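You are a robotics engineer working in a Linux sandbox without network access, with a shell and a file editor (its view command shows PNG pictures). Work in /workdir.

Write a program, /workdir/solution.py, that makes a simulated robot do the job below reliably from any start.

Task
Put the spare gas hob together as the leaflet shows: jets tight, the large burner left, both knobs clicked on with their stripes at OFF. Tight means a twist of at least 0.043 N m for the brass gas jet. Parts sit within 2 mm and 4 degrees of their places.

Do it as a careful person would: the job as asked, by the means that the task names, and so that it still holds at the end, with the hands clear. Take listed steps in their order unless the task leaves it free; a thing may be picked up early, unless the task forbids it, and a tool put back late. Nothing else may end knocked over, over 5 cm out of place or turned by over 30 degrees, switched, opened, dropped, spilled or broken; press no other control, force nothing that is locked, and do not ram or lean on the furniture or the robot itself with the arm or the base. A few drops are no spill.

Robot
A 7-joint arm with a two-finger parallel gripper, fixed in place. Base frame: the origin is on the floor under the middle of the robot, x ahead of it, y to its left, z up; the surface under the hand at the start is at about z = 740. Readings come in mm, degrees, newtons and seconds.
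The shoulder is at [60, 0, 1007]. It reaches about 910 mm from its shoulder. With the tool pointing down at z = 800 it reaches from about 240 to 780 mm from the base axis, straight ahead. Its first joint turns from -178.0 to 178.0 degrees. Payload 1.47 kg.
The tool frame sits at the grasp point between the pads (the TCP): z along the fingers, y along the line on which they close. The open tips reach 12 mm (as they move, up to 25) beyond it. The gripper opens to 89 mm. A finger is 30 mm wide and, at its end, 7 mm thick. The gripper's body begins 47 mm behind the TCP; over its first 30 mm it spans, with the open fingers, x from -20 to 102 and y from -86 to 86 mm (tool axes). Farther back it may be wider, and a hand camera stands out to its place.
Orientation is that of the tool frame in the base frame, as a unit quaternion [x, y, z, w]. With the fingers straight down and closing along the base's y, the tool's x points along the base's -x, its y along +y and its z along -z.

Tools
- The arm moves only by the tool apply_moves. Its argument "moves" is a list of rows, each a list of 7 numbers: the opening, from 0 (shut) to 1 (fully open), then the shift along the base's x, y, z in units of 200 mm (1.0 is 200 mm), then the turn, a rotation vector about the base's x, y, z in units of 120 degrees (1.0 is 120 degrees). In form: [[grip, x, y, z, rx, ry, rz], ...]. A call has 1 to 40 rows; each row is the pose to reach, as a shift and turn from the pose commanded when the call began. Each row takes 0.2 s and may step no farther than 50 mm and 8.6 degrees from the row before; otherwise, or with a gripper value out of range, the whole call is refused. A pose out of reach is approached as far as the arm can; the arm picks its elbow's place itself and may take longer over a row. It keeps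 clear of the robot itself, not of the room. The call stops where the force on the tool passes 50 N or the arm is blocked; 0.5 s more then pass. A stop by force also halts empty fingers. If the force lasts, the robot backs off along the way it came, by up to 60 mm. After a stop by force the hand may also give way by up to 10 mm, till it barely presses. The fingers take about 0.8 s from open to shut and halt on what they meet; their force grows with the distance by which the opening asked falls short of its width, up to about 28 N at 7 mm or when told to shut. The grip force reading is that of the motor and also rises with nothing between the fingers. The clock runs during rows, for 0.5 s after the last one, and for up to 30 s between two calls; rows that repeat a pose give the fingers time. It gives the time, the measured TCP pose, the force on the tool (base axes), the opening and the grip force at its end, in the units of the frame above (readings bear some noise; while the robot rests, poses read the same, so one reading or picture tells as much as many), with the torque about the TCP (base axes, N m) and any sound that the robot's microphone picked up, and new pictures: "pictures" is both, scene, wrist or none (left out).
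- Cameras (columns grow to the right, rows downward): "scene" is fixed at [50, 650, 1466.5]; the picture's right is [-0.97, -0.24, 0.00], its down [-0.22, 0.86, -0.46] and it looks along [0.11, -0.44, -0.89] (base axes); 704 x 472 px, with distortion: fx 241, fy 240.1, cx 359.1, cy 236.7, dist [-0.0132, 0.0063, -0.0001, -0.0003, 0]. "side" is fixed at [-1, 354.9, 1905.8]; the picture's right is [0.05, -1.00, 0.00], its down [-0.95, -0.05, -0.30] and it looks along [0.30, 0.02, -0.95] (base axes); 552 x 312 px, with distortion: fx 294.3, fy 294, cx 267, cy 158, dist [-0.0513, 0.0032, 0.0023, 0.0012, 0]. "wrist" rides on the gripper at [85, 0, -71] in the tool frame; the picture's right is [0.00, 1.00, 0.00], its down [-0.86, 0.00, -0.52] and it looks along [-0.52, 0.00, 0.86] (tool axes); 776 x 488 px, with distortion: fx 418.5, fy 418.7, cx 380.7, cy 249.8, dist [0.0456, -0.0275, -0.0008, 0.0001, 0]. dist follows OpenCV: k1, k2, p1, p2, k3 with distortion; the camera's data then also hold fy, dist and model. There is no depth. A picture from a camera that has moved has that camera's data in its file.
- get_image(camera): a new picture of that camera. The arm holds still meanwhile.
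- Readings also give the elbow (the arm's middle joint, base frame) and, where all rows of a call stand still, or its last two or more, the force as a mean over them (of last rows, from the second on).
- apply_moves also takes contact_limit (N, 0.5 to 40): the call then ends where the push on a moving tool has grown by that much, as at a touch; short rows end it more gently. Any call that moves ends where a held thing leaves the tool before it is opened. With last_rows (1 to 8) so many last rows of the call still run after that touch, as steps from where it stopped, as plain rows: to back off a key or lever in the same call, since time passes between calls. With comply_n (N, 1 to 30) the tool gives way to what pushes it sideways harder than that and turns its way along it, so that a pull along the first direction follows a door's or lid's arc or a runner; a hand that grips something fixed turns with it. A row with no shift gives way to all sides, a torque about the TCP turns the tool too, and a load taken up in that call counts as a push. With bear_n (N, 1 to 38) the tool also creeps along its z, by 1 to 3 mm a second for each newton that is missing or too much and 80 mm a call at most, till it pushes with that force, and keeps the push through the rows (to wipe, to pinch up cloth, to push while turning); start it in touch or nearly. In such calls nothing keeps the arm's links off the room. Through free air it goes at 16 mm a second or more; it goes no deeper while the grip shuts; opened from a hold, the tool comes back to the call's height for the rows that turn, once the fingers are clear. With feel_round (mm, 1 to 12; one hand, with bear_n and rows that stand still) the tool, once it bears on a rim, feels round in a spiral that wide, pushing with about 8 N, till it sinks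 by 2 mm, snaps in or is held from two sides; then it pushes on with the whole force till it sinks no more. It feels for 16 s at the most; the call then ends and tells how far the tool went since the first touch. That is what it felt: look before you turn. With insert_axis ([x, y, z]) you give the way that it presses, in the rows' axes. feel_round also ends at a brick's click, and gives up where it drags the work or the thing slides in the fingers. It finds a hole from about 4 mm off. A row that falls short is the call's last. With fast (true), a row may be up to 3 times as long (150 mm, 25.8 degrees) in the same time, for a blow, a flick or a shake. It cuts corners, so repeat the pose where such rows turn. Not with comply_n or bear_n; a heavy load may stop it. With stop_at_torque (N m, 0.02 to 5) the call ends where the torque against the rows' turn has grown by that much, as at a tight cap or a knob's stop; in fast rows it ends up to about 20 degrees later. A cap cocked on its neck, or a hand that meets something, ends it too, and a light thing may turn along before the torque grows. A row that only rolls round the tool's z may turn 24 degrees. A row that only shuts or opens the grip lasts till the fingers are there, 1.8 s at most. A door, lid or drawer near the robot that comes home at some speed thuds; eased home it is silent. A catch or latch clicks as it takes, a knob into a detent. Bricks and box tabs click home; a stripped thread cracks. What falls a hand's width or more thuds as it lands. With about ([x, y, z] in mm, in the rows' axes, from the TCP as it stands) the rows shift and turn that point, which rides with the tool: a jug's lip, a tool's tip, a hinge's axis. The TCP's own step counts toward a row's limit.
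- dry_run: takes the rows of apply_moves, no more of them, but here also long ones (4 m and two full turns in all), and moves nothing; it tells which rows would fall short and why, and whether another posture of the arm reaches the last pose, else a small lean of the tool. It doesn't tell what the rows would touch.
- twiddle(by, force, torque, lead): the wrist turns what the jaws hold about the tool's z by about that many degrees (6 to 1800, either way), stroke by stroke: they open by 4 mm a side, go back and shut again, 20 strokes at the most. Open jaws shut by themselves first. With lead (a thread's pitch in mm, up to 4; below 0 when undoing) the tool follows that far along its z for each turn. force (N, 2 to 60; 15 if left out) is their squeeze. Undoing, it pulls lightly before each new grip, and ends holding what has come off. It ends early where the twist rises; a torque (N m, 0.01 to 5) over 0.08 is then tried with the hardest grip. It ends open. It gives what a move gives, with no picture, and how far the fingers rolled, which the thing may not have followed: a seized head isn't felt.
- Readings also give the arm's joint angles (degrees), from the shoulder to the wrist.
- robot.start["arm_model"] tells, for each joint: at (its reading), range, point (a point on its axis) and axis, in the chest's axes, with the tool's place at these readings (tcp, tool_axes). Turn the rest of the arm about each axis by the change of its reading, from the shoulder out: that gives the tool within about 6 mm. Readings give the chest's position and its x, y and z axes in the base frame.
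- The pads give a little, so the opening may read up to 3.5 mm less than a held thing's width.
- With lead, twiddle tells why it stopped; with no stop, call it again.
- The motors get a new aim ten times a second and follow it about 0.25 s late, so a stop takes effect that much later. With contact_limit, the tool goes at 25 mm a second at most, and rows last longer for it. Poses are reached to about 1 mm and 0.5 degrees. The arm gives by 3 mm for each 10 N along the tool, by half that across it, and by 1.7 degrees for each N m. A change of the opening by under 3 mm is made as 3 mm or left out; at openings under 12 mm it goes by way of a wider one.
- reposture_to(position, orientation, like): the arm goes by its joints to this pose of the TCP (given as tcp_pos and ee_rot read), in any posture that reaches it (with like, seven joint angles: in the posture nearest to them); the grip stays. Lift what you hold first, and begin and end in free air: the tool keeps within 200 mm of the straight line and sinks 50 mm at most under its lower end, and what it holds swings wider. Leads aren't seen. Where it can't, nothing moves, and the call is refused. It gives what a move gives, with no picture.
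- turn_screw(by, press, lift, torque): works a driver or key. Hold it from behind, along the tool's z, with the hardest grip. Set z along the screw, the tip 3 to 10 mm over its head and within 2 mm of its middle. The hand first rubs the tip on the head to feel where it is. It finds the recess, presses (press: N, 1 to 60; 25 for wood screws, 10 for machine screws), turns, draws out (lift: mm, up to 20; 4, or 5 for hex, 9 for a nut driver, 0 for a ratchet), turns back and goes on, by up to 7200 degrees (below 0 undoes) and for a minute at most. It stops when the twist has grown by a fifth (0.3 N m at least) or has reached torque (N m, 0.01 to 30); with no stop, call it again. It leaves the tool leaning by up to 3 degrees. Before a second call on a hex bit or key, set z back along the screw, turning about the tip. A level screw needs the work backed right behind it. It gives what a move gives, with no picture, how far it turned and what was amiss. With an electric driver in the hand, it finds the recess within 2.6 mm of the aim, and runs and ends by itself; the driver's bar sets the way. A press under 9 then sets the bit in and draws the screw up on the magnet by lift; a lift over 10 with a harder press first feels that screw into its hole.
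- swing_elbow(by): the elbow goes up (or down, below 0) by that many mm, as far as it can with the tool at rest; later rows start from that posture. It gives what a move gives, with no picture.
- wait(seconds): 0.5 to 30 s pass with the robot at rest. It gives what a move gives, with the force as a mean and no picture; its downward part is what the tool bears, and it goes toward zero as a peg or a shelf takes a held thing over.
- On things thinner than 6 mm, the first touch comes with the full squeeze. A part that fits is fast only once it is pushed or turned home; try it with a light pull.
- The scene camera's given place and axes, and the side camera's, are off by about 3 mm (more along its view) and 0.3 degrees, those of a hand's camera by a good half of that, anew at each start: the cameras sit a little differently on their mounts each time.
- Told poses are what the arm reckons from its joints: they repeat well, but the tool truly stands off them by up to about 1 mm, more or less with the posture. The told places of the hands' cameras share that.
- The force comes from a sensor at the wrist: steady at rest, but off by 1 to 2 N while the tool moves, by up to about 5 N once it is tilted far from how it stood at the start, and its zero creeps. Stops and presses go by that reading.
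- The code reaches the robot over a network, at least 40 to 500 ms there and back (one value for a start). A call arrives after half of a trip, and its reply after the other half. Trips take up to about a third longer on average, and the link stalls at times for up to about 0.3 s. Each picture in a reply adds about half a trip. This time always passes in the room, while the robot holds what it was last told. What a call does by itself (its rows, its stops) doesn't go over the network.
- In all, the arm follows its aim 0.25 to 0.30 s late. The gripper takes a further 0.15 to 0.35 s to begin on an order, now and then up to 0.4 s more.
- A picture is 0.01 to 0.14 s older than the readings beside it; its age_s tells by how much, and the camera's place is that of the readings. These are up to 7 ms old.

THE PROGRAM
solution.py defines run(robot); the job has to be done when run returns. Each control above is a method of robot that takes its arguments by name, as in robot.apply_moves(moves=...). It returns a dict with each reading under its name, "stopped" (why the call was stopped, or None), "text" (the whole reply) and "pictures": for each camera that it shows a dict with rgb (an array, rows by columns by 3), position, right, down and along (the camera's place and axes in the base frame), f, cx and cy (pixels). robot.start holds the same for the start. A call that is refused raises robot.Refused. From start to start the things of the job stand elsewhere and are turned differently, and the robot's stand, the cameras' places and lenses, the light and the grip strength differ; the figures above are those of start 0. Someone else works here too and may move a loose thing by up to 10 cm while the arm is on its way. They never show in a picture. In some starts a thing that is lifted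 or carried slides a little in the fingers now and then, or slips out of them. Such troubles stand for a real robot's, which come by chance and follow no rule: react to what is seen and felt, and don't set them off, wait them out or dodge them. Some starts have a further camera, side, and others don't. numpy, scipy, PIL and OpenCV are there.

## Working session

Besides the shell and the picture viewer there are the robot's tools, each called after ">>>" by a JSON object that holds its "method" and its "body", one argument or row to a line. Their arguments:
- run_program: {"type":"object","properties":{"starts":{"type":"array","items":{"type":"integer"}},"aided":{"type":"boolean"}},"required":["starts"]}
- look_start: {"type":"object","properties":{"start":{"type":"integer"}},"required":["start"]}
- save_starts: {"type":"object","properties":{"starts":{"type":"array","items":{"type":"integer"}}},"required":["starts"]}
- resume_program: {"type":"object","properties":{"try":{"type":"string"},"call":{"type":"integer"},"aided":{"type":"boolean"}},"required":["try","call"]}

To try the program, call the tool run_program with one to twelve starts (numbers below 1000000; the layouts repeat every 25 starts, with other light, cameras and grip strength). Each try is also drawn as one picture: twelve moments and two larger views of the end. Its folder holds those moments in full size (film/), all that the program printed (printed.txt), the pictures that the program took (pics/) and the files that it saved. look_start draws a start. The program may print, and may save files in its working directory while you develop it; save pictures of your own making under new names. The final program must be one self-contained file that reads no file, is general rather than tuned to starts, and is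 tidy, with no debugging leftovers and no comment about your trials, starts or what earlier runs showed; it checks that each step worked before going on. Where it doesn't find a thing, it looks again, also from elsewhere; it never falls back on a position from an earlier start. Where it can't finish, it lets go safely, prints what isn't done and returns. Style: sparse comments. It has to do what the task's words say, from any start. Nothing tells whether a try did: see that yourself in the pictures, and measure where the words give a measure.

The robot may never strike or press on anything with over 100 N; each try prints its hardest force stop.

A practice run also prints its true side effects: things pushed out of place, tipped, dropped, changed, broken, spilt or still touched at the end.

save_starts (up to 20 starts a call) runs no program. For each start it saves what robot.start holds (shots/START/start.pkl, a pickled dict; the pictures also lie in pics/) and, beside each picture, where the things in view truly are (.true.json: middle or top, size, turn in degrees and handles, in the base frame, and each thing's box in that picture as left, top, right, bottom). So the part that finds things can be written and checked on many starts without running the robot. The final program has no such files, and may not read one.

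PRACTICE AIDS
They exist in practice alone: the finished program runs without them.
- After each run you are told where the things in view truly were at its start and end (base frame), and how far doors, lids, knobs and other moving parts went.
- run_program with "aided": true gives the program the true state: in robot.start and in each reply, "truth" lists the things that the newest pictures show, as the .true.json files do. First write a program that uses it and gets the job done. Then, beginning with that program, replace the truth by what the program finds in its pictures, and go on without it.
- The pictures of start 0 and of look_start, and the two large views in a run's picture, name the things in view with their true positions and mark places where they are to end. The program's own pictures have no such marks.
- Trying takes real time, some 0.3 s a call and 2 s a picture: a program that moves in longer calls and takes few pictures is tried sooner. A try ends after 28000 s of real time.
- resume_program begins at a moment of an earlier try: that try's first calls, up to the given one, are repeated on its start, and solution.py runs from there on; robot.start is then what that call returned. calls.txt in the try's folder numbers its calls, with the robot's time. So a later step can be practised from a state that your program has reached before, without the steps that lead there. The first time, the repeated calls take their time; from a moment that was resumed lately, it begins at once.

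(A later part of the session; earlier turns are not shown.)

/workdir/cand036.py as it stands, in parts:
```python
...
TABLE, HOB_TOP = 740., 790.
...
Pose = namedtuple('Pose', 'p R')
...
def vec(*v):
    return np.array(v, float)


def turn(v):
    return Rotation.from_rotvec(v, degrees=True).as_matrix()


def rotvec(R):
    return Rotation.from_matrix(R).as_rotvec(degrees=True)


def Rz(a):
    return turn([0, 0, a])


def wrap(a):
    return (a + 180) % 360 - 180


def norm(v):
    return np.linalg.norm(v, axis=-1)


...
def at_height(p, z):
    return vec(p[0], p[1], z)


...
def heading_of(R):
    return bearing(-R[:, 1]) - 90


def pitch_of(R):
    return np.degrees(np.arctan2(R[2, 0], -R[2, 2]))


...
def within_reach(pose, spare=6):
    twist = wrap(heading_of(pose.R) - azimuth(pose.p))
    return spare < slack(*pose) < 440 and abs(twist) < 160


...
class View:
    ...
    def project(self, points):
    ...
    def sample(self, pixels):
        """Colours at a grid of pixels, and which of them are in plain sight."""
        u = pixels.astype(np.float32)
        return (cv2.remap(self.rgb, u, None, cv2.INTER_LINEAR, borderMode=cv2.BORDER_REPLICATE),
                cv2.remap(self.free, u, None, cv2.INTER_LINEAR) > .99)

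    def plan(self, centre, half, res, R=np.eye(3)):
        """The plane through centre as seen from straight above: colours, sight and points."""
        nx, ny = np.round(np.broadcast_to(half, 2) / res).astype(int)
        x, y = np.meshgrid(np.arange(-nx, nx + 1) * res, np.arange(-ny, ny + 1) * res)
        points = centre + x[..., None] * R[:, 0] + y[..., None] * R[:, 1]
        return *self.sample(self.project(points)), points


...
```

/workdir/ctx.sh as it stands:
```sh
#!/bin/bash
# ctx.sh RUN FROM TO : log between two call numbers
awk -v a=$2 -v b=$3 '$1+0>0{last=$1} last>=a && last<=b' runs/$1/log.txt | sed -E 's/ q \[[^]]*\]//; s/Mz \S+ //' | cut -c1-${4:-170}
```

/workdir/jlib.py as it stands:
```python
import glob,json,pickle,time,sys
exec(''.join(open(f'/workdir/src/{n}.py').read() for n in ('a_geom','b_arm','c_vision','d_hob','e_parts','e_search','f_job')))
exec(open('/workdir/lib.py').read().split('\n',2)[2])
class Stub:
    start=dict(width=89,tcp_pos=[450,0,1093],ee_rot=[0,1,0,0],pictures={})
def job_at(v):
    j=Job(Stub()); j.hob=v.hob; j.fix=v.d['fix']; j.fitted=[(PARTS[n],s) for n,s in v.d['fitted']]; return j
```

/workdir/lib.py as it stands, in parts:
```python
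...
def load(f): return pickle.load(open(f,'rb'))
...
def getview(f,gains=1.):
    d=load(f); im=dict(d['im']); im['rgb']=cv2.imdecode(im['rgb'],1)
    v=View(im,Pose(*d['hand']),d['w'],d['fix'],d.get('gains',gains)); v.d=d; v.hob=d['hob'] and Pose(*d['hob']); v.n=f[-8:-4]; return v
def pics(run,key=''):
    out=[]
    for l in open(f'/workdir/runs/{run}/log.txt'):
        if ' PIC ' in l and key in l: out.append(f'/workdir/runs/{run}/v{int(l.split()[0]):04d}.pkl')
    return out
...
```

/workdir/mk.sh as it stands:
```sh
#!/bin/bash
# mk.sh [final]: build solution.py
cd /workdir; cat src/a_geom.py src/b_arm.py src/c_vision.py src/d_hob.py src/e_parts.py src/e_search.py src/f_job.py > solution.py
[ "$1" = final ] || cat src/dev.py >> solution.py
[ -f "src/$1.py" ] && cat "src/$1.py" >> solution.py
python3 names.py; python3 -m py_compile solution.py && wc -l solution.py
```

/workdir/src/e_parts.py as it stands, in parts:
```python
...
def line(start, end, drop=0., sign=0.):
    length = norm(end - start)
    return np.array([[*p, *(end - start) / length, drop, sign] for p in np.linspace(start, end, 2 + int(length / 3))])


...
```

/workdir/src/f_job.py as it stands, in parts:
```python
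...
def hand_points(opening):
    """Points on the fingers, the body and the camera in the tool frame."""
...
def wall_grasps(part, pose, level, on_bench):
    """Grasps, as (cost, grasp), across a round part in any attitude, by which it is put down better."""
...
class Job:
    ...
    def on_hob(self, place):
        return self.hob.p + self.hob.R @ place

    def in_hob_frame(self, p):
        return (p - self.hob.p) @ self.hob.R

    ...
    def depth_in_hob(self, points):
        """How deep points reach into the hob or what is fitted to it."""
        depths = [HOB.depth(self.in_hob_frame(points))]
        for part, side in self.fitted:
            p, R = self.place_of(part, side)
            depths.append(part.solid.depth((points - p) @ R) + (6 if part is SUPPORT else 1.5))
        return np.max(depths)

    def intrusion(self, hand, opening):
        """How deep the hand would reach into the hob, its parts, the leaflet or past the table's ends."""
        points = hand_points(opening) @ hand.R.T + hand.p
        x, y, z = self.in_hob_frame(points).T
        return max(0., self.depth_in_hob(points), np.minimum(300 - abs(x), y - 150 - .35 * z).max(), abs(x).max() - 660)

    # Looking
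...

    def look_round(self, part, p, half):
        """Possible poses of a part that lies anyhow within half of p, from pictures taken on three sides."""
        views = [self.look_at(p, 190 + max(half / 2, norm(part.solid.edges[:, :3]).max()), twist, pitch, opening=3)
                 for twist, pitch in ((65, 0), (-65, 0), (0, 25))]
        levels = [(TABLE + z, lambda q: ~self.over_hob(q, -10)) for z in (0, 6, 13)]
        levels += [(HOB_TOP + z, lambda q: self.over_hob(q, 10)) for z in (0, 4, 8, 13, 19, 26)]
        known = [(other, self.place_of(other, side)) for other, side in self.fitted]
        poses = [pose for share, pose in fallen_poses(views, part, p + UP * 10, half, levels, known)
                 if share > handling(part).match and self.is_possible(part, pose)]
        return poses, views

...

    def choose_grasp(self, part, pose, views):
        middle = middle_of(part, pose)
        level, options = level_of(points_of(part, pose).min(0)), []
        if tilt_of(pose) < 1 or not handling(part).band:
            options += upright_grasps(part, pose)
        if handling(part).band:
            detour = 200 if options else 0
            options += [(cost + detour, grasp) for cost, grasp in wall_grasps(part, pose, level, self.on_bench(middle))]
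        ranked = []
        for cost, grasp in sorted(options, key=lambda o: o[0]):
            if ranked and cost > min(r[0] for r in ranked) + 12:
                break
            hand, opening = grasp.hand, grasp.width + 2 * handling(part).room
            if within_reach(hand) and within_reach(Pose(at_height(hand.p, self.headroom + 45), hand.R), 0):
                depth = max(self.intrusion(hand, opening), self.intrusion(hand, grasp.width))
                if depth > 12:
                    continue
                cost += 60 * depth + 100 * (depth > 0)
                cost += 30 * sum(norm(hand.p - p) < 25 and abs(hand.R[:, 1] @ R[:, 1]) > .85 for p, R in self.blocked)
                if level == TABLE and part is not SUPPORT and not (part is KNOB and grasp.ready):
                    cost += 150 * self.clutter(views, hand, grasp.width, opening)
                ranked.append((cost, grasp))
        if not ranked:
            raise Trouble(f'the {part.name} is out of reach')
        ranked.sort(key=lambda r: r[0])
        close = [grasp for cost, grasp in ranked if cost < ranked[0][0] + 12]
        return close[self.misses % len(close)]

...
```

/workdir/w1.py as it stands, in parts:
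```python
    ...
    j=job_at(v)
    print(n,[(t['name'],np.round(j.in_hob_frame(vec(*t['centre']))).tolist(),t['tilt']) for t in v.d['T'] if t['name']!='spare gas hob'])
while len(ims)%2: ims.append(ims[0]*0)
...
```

View /workdir/runs/048_start13010/film.png

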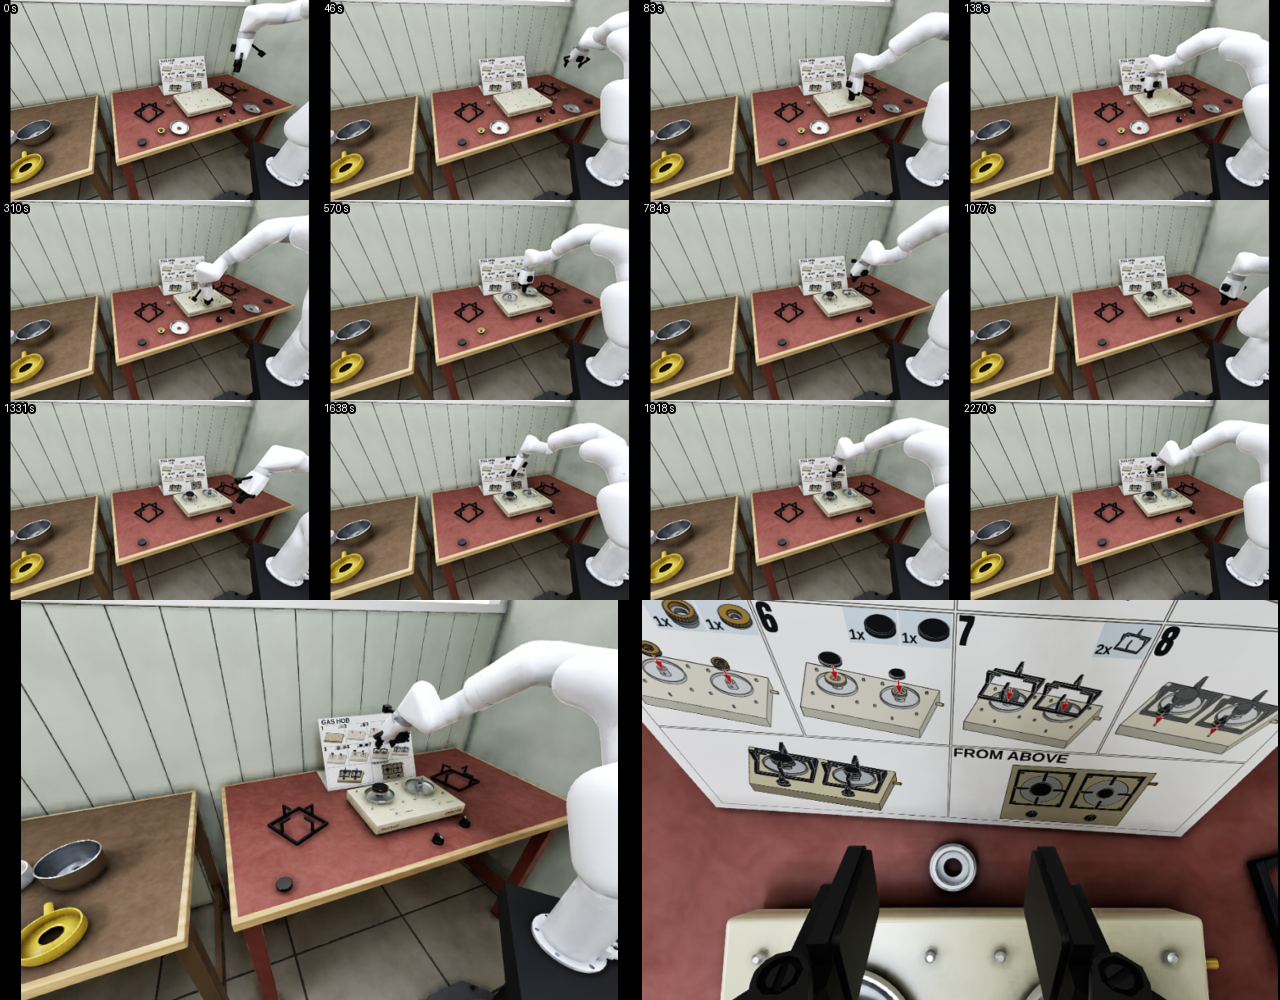

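```bash
cd /workdir && cat > w2.py <<'E'
exec(open('jlib.py').read())
seen={}
for f in sorted(glob.glob('shots/*/pics/*.true.json')):
    s=int(f.split('/')[1]); T=json.load(open(f)); T=T['things'] if isinstance(T,dict) and 'things' in T else T
    H=[t for t in T if t['name']=='spare gas hob']; L=[t for t in T if 'leaflet' in t['name']]
    if H and L and s%25 not in seen:
        R=Rz(H[0]['yaw']); o=at_height(H[0]['centre'],790)+R@[-11.2,30.9,0]
        seen[s%25]=1; print(s,((vec(*L[0]['centre'])-o)@R).round(),round(wrap(L[0]['yaw']-H[0]['yaw'])),L[0]['size'],L[0].get('tilt'))
ims=[]
for f in pics('048_start13010','look_round')[-3:]:
    v=getview(f); j=job_at(v)
    rgb,seen,pts=v.plan(j.on_hob(vec(0,150,-50)),(220,120),.8,j.hob.R)
    im=np.uint8(np.clip(rgb,0,255))[::-1,:,::-1].copy()
    for y in (89,150,175,200,225):
        r=int((270-y)/.8); cv2.line(im,(0,r),(40,r),(0,255,255),1); cv2.putText(im,str(y),(42,r+4),0,.4,(0,255,255))
    ims.append(im)
cv2.imwrite('m.png',np.hstack(ims))
E
python3 w2.py
```

```text
6 [ 46. 233.  83.] 5 [420.0, 193.0, 265.0] 0
```

View /workdir/m.png

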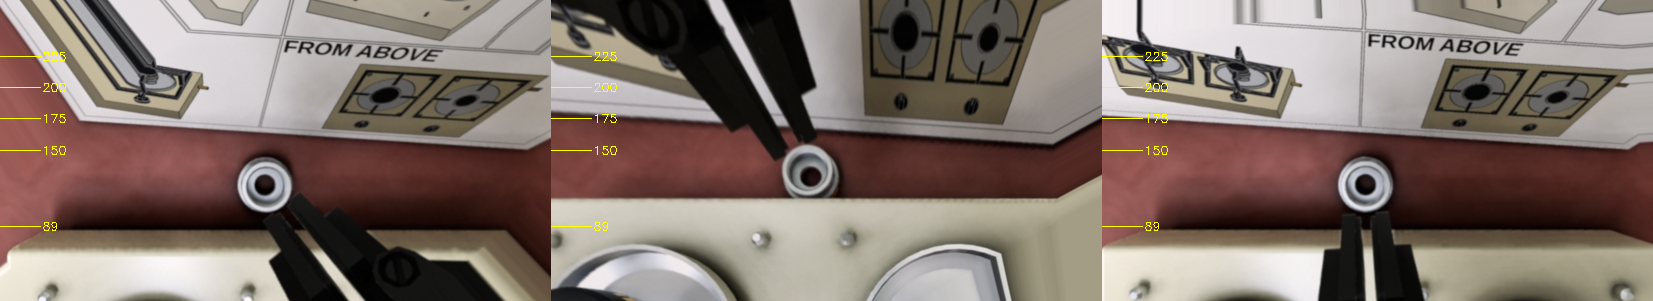

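```bash
cd /workdir && cat > w3.py <<'E'
exec(open('jlib.py').read())
vs=[getview(f) for f in pics('048_start13010','look_round')[-3:]]
j=job_at(vs[0]); best=[]
for y0 in range(155,176,2):
  for s in np.arange(.2,.8,.04):
    x,h=np.meshgrid(np.arange(-20,150,1.),np.arange(5,90,1.))
    P=np.dstack([x,y0-x*np.tan(np.radians(4))+s*h,h-50])@j.hob.R.T+j.hob.p
    a=[v.sample(v.project(P)) for v in vs]; sc=[]
    for m,n in ((0,1),(1,2)):
        k=a[m][1]&a[n][1]
        if k.sum()>500: sc.append(np.corrcoef(a[m][0].mean(-1)[k],a[n][0].mean(-1)[k])[0,1])
    best.append((np.mean(sc),y0,round(s,2)))
print(sorted(best)[::-1][:5])
import re
seen={}
for f in sorted(glob.glob('runs/04[0-9]_*/v00[0-3]*.pkl')+glob.glob('runs/0[23][0-9]_*/v00[0-3]*.pkl')):
    s=int(re.search(r'start(\d+)',f)[1])%25
    if s in seen: continue
    T=load(f)['T']; H=[t for t in T if t['name']=='spare gas hob']; L=[t for t in T if 'leaflet' in t['name']]
    if H and L:
        R=Rz(H[0]['yaw']); o=at_height(H[0]['centre'],790)+R@[-11.2,30.9,0]
        seen[s]=(((vec(*L[0]['centre'])-o)@R).round().tolist(),round(wrap(L[0]['yaw']-H[0]['yaw'])),L[0]['size'])
for s in sorted(seen): print(s,seen[s])
E
python3 w3.py
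```

```text
[(np.float64(0.9553765760637529), 163, np.float64(0.56)), (np.float64(0.9406863816222406), 161, np.float64(0.6)), (np.float64(0.8860471612699388), 165, np.float64(0.52)), (np.float64(0.8571077671371434), 159, np.float64(0.64)), (np.float64(0.8431567446437371), 161, np.float64(0.56))]
0 ([120.0, 251.0, 83.0], -4, [420.0, 193.0, 265.0])
1 ([14.0, 277.0, 83.0], -2, [420.0, 193.0, 265.0])
2 ([-50.0, 248.0, 83.0], -3, [420.0, 193.0, 265.0])
3 ([62.0, 253.0, 83.0], -6, [420.0, 193.0, 265.0])
4 ([27.0, 248.0, 83.0], -2, [420.0, 193.0, 265.0])
5 ([-67.0, 246.0, 83.0], -5, [420.0, 193.0, 265.0])
6 ([46.0, 233.0, 83.0], 5, [420.0, 193.0, 265.0])
7 ([1.0, 250.0, 83.0], -2, [420.0, 193.0, 265.0])
8 ([2.0, 239.0, 83.0], -2, [420.0, 193.0, 265.0])
9 ([-63.0, 252.0, 83.0], 2, [420.0, 193.0, 265.0])
10 ([-5.0, 260.0, 83.0], -4, [420.0, 193.0, 265.0])
11 ([-41.0, 244.0, 83.0], 7, [420.0, 193.0, 265.0])
12 ([27.0, 285.0, 83.0], -4, [420.0, 193.0, 265.0])
13 ([-77.0, 269.0, 83.0], 0, [420.0, 193.0, 265.0])
14 ([-140.0, 257.0, 83.0], 7, [420.0, 193.0, 265.0])
15 ([49.0, 239.0, 83.0], 9, [420.0, 193.0, 265.0])
16 ([-77.0, 290.0, 83.0], 0, [420.0, 193.0, 265.0])
17 ([102.0, 251.0, 83.0], 6, [420.0, 193.0, 265.0])
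18 ([-54.0, 262.0, 83.0], 2, [420.0, 193.0, 265.0])
19 ([58.0, 272.0, 83.0], 6, [420.0, 193.0, 265.0])
20 ([58.0, 241.0, 83.0], -10, [420.0, 193.0, 265.0])
21 ([-13.0, 258.0, 83.0], 2, [420.0, 193.0, 265.0])
22 ([-36.0, 256.0, 83.0], 9, [420.0, 193.0, 265.0])
23 ([26.0, 245.0, 83.0], -2, [420.0, 193.0, 265.0])
24 ([83.0, 250.0, 83.0], 4, [420.0, 193.0, 265.0])
```

```bash
cd /workdir && cat > w4.py <<'E'
exec(open('jlib.py').read())
vs=[getview(f) for f in pics('048_start13010','look_round')[-3:]]
j=job_at(vs[0]); part=SMALL_CROWN
pose=Pose(j.on_hob(vec(-9.4,124,-32)),turn([180,0,0]))
best={}
for cost,g in wall_grasps(part,pose,TABLE,False):
    if not within_reach(g.hand): continue
    P=hand_points(54)@g.hand.R.T+g.hand.p; x,y,z=j.in_hob_frame(P).T
    d=max(0,j.depth_in_hob(P)); l=(y-150-.35*z).max(); true=(y-163-.57*(z+50)).max()
    k=(round(pitch_of(g.hand.R)),round(wrap(heading_of(g.hand.R)-j.back)))
    if true<0 and d<9: best.setdefault(k,[]).append((round(d,1),round(l),round(true),round(cost)))
for k in sorted(best): print(k,min(best[k]),min(best[k],key=lambda r:max(r[0],r[1])))
E
python3 w4.py
```

```text
(10, -59) (np.float64(8.7), 47, 0, 65) (np.float64(8.9), 46, -1, 73)
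(10, -14) (np.float64(6.9), 50, -1, 76) (np.float64(8.8), 48, -2, 77)
(10, 1) (0, 43, -8, 75) (np.float64(4.5), 38, -12, 81)
(10, 16) (np.float64(7.6), 50, 0, 75) (np.float64(8.5), 49, -1, 76)
(20, -44) (np.float64(7.5), 43, -5, 82) (np.float64(7.9), 42, -6, 91)
(20, -29) (np.float64(4.2), 47, -8, 90) (np.float64(8.6), 41, -14, 84)
(20, -14) (np.float64(0.0), 44, -11, 87) (np.float64(8.6), 36, -18, 90)
(20, 1) (0, 29, -25, 81) (0, 29, -25, 81)
(20, 16) (0, 45, -10, 88) (np.float64(8.6), 36, -18, 89)
(20, 31) (np.float64(4.2), 47, -8, 90) (np.float64(7.5), 42, -12, 85)
(20, 46) (np.float64(7.8), 44, -3, 74) (np.float64(8.3), 41, -6, 91)
(30, -29) (np.float64(7.7), 25, -14, 100) (np.float64(8.7), 24, -15, 99)
(30, -14) (np.float64(3.1), 23, -18, 92) (np.float64(7.3), 19, -22, 97)
(30, 1) (0, 13, -29, 97) (np.float64(3.9), 9, -32, 100)
(30, 16) (np.float64(3.2), 25, -16, 82) (np.float64(9.0), 19, -22, 96)
(30, 31) (np.float64(7.7), 25, -14, 100) (np.float64(8.7), 24, -15, 99)
(38, -14) (np.float64(7.3), 15, -20, 91) (np.float64(7.7), 13, -22, 100)
(38, 1) (np.float64(1.4), 8, -28, 90) (np.float64(3.4), 5, -30, 99)
(38, 16) (np.float64(7.4), 16, -20, 90) (np.float64(8.5), 14, -22, 100)
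```

```bash
cd /workdir && python3 - <<'E'
p='src/f_job.py'; s=open(p).read()
def rep(a,b,n=1):
    global s
    assert s.count(a)==n,(a,s.count(a))
    s=s.replace(a,b)
rep('''        return max(0., self.depth_in_hob(points), np.minimum(300 - abs(x), y - 150 - .35 * z).max(), abs(x).max() - 660)
''','''        leaflet = np.minimum(300 - abs(x), (y - 150 - .35 * z) / 3)  # its foremost possible place, so it counts less
        return max(0., self.depth_in_hob(points), leaflet.max(), abs(x).max() - 660)
''')
rep('''                cost += 60 * depth + 100 * (depth > 0)
                cost += 30 * sum(norm(hand.p - p) < 25 and abs(hand.R[:, 1] @ R[:, 1]) > .85 for p, R in self.blocked)
''','''                cost += 60 * depth + 100 * (depth > 0) + self.deterrent(hand)
''')
rep('''    def choose_grasp(''','''    def deterrent(self, hand):
        """The cost of being like the grasps in which the fingers have met something."""
        return sum(30 * (abs(hand.R[:, 1] @ R[:, 1]) > .85) + 150 * (norm(rotvec(hand.R @ R.T)) < 7.5)
                   for p, R in self.blocked if norm(hand.p - p) < 25)

    def choose_grasp(''')
open(p,'w').write(s)
E
./ctx.sh 048_start13010 318 352 120 | head -50; grep -n " 14[45][0-9]\.[0-9] s" runs/048_start13010/calls.txt
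```

```text
318 swing_elbow t 1375.4 [68.6, -513.2, 987.6] F [0.3, 0.1, 0.8] w 88.9 out of reach, approached as far as the arm can: 
319 PIC find.survey.look_at
320 look_at.travel.go t 1378.6 [191.6, -685.5, 988.8] F [0.5, 0.1, 0.8] w 88.9 
321 PIC find.survey.look_at
322 look_at.travel.go t 1382.8 [475.5, -370.1, 987.7] F [0.6, -0.2, 0.8] w 88.9 
323 PIC advance.find.look_at
324 look_at.travel.go t 1389.0 [594.7, -483.2, 932.6] F [0.7, -0.1, 1.1] w 3.6 
325 travel.descend.go t 1392.8 [594.0, -483.4, 878.3] F [0.6, 0.3, 0.8] w 3.6 
326 PIC examine_fallen.look_round.look_at
327 look_at.rise.go t 1394.4 [594.0, -482.8, 916.0] F [0.8, 0.2, -0.9] w 3.6 
328 look_at.rise.go t 1395.5 [594.6, -483.6, 931.8] F [0.5, 0.4, 0.6] w 3.6 
329 look_at.travel.go t 1399.9 [565.6, -468.6, 932.0] F [0.5, 0.1, 0.6] w 3.6 
330 look_at.travel.go t 1402.2 [565.6, -472.3, 932.4] F [0.6, 0.2, 1.2] w 3.6 
331 swing_elbow t 1403.5 [565.7, -472.5, 932.7] F [0.3, 0.6, 0.7] w 3.6 out of reach, approached as far as the arm can: 
332 travel.descend.go t 1406.7 [566.0, -474.3, 873.9] F [0.6, 0.2, 0.9] w 3.6 
333 PIC examine_fallen.look_round.look_at
334 look_at.rise.go t 1408.4 [566.2, -473.6, 913.9] F [0.2, 0.5, 0.5] w 3.6 
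335 look_at.rise.go t 1409.7 [566.1, -473.7, 930.8] F [0.7, 0.1, 1.0] w 3.6 
336 look_at.travel.go t 1414.3 [585.3, -470.3, 932.3] F [0.6, 0.0, 0.5] w 3.6 
337 look_at.travel.go t 1415.7 [587.5, -470.8, 932.7] F [0.1, 0.0, 0.8] w 3.6 
338 travel.descend.go t 1418.8 [587.3, -470.7, 877.2] F [0.6, 0.1, 0.4] w 3.6 
339 PIC examine_fallen.look_round.look_at
## look_round half 99 [-9.0, 124.0, -40.0] tilt 180 | [-9.0, 124.0, -38.0] tilt 172 | [-10.0, 124.0, -38.0] tilt 172 cpu
## examine_fallen small crown at [-9.0, 127.0, -50.0] -> [-9.3, 123.8, -41.0] tilt 180 
## choose_grasp ready False w 42 twist 2 pitch 38 roll 0 slack 132 intr 8
340 grip.rise.go t 1430.8 [587.4, -470.2, 916.1] F [1.1, -0.2, 1.1] w 3.6 
341 grip.rise.go t 1432.6 [587.3, -469.7, 931.5] F [0.7, -0.2, 1.1] w 3.6 
342 grip.travel.go t 1434.4 [597.7, -478.5, 932.2] F [0.5, -0.3, 1.1] w 54.0 
343 travel.descend.go t 1440.6 [598.1, -479.1, 798.0] F [0.6, -0.2, 1.1] w 54.0 
344 advance.grip.go t 1443.6 [597.9, -479.2, 778.9] F [1.5, -0.7, 1.3] w 54.0 stopped in row 11: TOUCH
!! advance the fingers met something beside the small crown
345 clear_hand.rise.go t 1444.6 [596.2, -478.8, 816.8] F [0.0, -0.6, -0.2] w 54.0 
346 clear_hand.rise.go t 1446.3 [597.4, -479.3, 932.5] F [0.8, -0.5, 0.8] w 54.0 
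347 look_at.travel.go t 1448.3 [446.9, -359.4, 963.4] F [0.6, -0.5, 1.4] w 3.2 
348 PIC watch_hob.look.look_at
## track_hob True 3 [508.1, -400.2, 790.0] -135.58
349 look_at.travel.go t 1451.5 [592.5, -480.9, 933.0] F [1.0, -0.2, 1.0] w 3.2 
350 travel.descend.go t 1454.6 [593.0, -480.7, 879.9] F [0.8, -0.1, 1.4] w 3.2 
351 PIC examine_fallen.look_round.look_at
352 look_at.rise.go t 1456.4 [592.6, -480.8, 921.4] F [1.3, 0.2, 1.4] w 3.2 
674:674 1440.6 s apply_moves
675:675 1443.6 s apply_moves
676:676 1444.6 s apply_moves
677:677 1446.3 s apply_moves
678:678 1448.3 s apply_moves
679:679 1448.7 s get_image
680:680 1451.5 s apply_moves
681:681 1454.6 s apply_moves
682:682 1455.1 s get_image
683:683 1456.4 s apply_moves
684:684 1457.5 s apply_moves
```

```bash
cd /workdir && grep -n " 1382.8 s" runs/048_start13010/calls.txt && python3 - <<'E'
import pickle,numpy as np
f='/workdir/runs/048_start13010/v0323.pkl'
d=pickle.load(open(f,'rb')); b=pickle.dumps(dict(hob=[np.asarray(x).tolist() for x in d['hob']],fix=d['fix'].tolist(),gains=d['gains'].tolist(),fitted=d['fitted'])).hex()
open('src/res.py','a').write(f'_BLOBS[{f!r}] = {b!r}\n_RES[1382.8] = ({f!r}, ("small crown", (-9, 124, -50)))\n')
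E
./mk.sh res
```

```text
653:653 1382.8 s apply_moves
1781 solution.py
```

>>> {"method": "resume_program", "body": {
  "try": "048_start13010",
  "call": 653,
  "aided": true
}}

```text
start 13010: the program ran to its end; ended at 2142 s after 356 calls; force stops 0; side effects: none; picture: runs/050_start13010/film.png
truly, at the start (base frame, mm): spare gas hob middle [479.0, -387.0, 770.0], turned -135.0 degrees; mixing tube middle [258.0, -543.0, 753.0], turned -123.0 degrees; steel drip ring middle [143.0, -453.0, 747.0], turned 111.0 degrees; large burner crown middle [179.0, -781.0, 749.0], turned 135.0 degrees; large burner cap middle [15.0, -619.0, 748.0], turned 61.0 degrees; iron pan support middle [312.0, -696.0, 768.0], turned -32.0 degrees; mixing tube middle [705.0, -254.0, 753.0], turned -5.0 degrees; steel drip ring middle [552.0, -58.0, 747.0], turned -135.0 degrees; small burner crown middle [637.0, 13.0, 749.0], turned -168.0 degrees; small burner cap middle [696.0, 125.0, 748.0], turned 150.0 degrees; iron pan support middle [792.0, -118.0, 768.0], turned -17.0 degrees; brass gas jet middle [225.0, -279.0, 747.0], turned 1.0 degrees; black gas knob middle [266.0, -359.0, 753.0], turned -158.0 degrees; brass gas jet middle [315.0, -295.0, 747.0], turned -63.0 degrees; black gas knob middle [343.0, -230.0, 753.0], turned 41.0 degrees
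truly, at the end (base frame, mm): spare gas hob middle [479.0, -387.0, 770.0], turned -135.0 degrees; mixing tube middle [571.0, -340.0, 803.0], turned -90.0 degrees; steel drip ring middle [445.0, -463.0, 797.0], turned 141.0 degrees; large burner crown middle [570.0, -339.0, 817.0], turned 180.0 degrees; large burner cap middle [570.0, -339.0, 828.0], turned 122.0 degrees; iron pan support middle [445.0, -462.0, 818.0], turned -45.0 degrees; mixing tube middle [445.0, -463.0, 803.0], turned 116.0 degrees; steel drip ring middle [570.0, -339.0, 797.0], turned -164.0 degrees; small burner crown middle [445.0, -463.0, 817.0], turned 93.0 degrees; small burner cap middle [445.0, -462.0, 828.0], turned 104.0 degrees; iron pan support middle [571.0, -339.0, 818.0], turned -45.0 degrees; black gas knob middle [362.0, -379.0, 805.0], turned -136.0 degrees; black gas knob middle [487.0, -255.0, 805.0], turned -136.0 degrees; gas hob leaflet middle [696.0, -581.0, 873.0], turned -139.0 degrees
the fingers met something beside the small crown; trying again
the fingers met something beside the small crown; trying again
the fingers met something beside the small crown; trying again
calls 356 pictures 66 time 2141.3
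```

```bash
cd /workdir && grep -n "!!\|choose_grasp" runs/050_start13010/log.txt | cut -c1-140 | head -14; ./mk.sh
```

```text
32:## choose_grasp ready False w 42 twist 2 pitch 30 roll 0 slack 115 intr 5
38:!! advance the fingers met something beside the small crown
61:## choose_grasp ready False w 42 twist 1 pitch 38 roll -0 slack 129 intr 5
67:!! advance the fingers met something beside the small crown
91:## choose_grasp ready False w 42 twist -13 pitch 30 roll -0 slack 112 intr 5
97:!! advance the fingers met something beside the small crown
121:## choose_grasp ready False w 42 twist 1 pitch 30 roll -0 slack 114 intr 4
152:## choose_grasp ready False w 42 twist 86 pitch 70 roll -0 slack 184 intr 0
184:## choose_grasp ready False w 42 twist -33 pitch -20 roll -0 slack 128 intr 0
221:## choose_grasp ready True w 42 twist 0 pitch 0 roll 0 slack 232 intr 0
255:## choose_grasp ready True w 44 twist -15 pitch 0 roll 0 slack 76 intr 0
294:## choose_grasp ready True w 8 twist -9 pitch 0 roll 0 slack 28 intr 0
322:## choose_grasp ready True w 8 twist 40 pitch 0 roll 0 slack 20 intr 0
352:## choose_grasp ready True w 12 twist -11 pitch 0 roll 0 slack 359 intr 0
1763 solution.py
```

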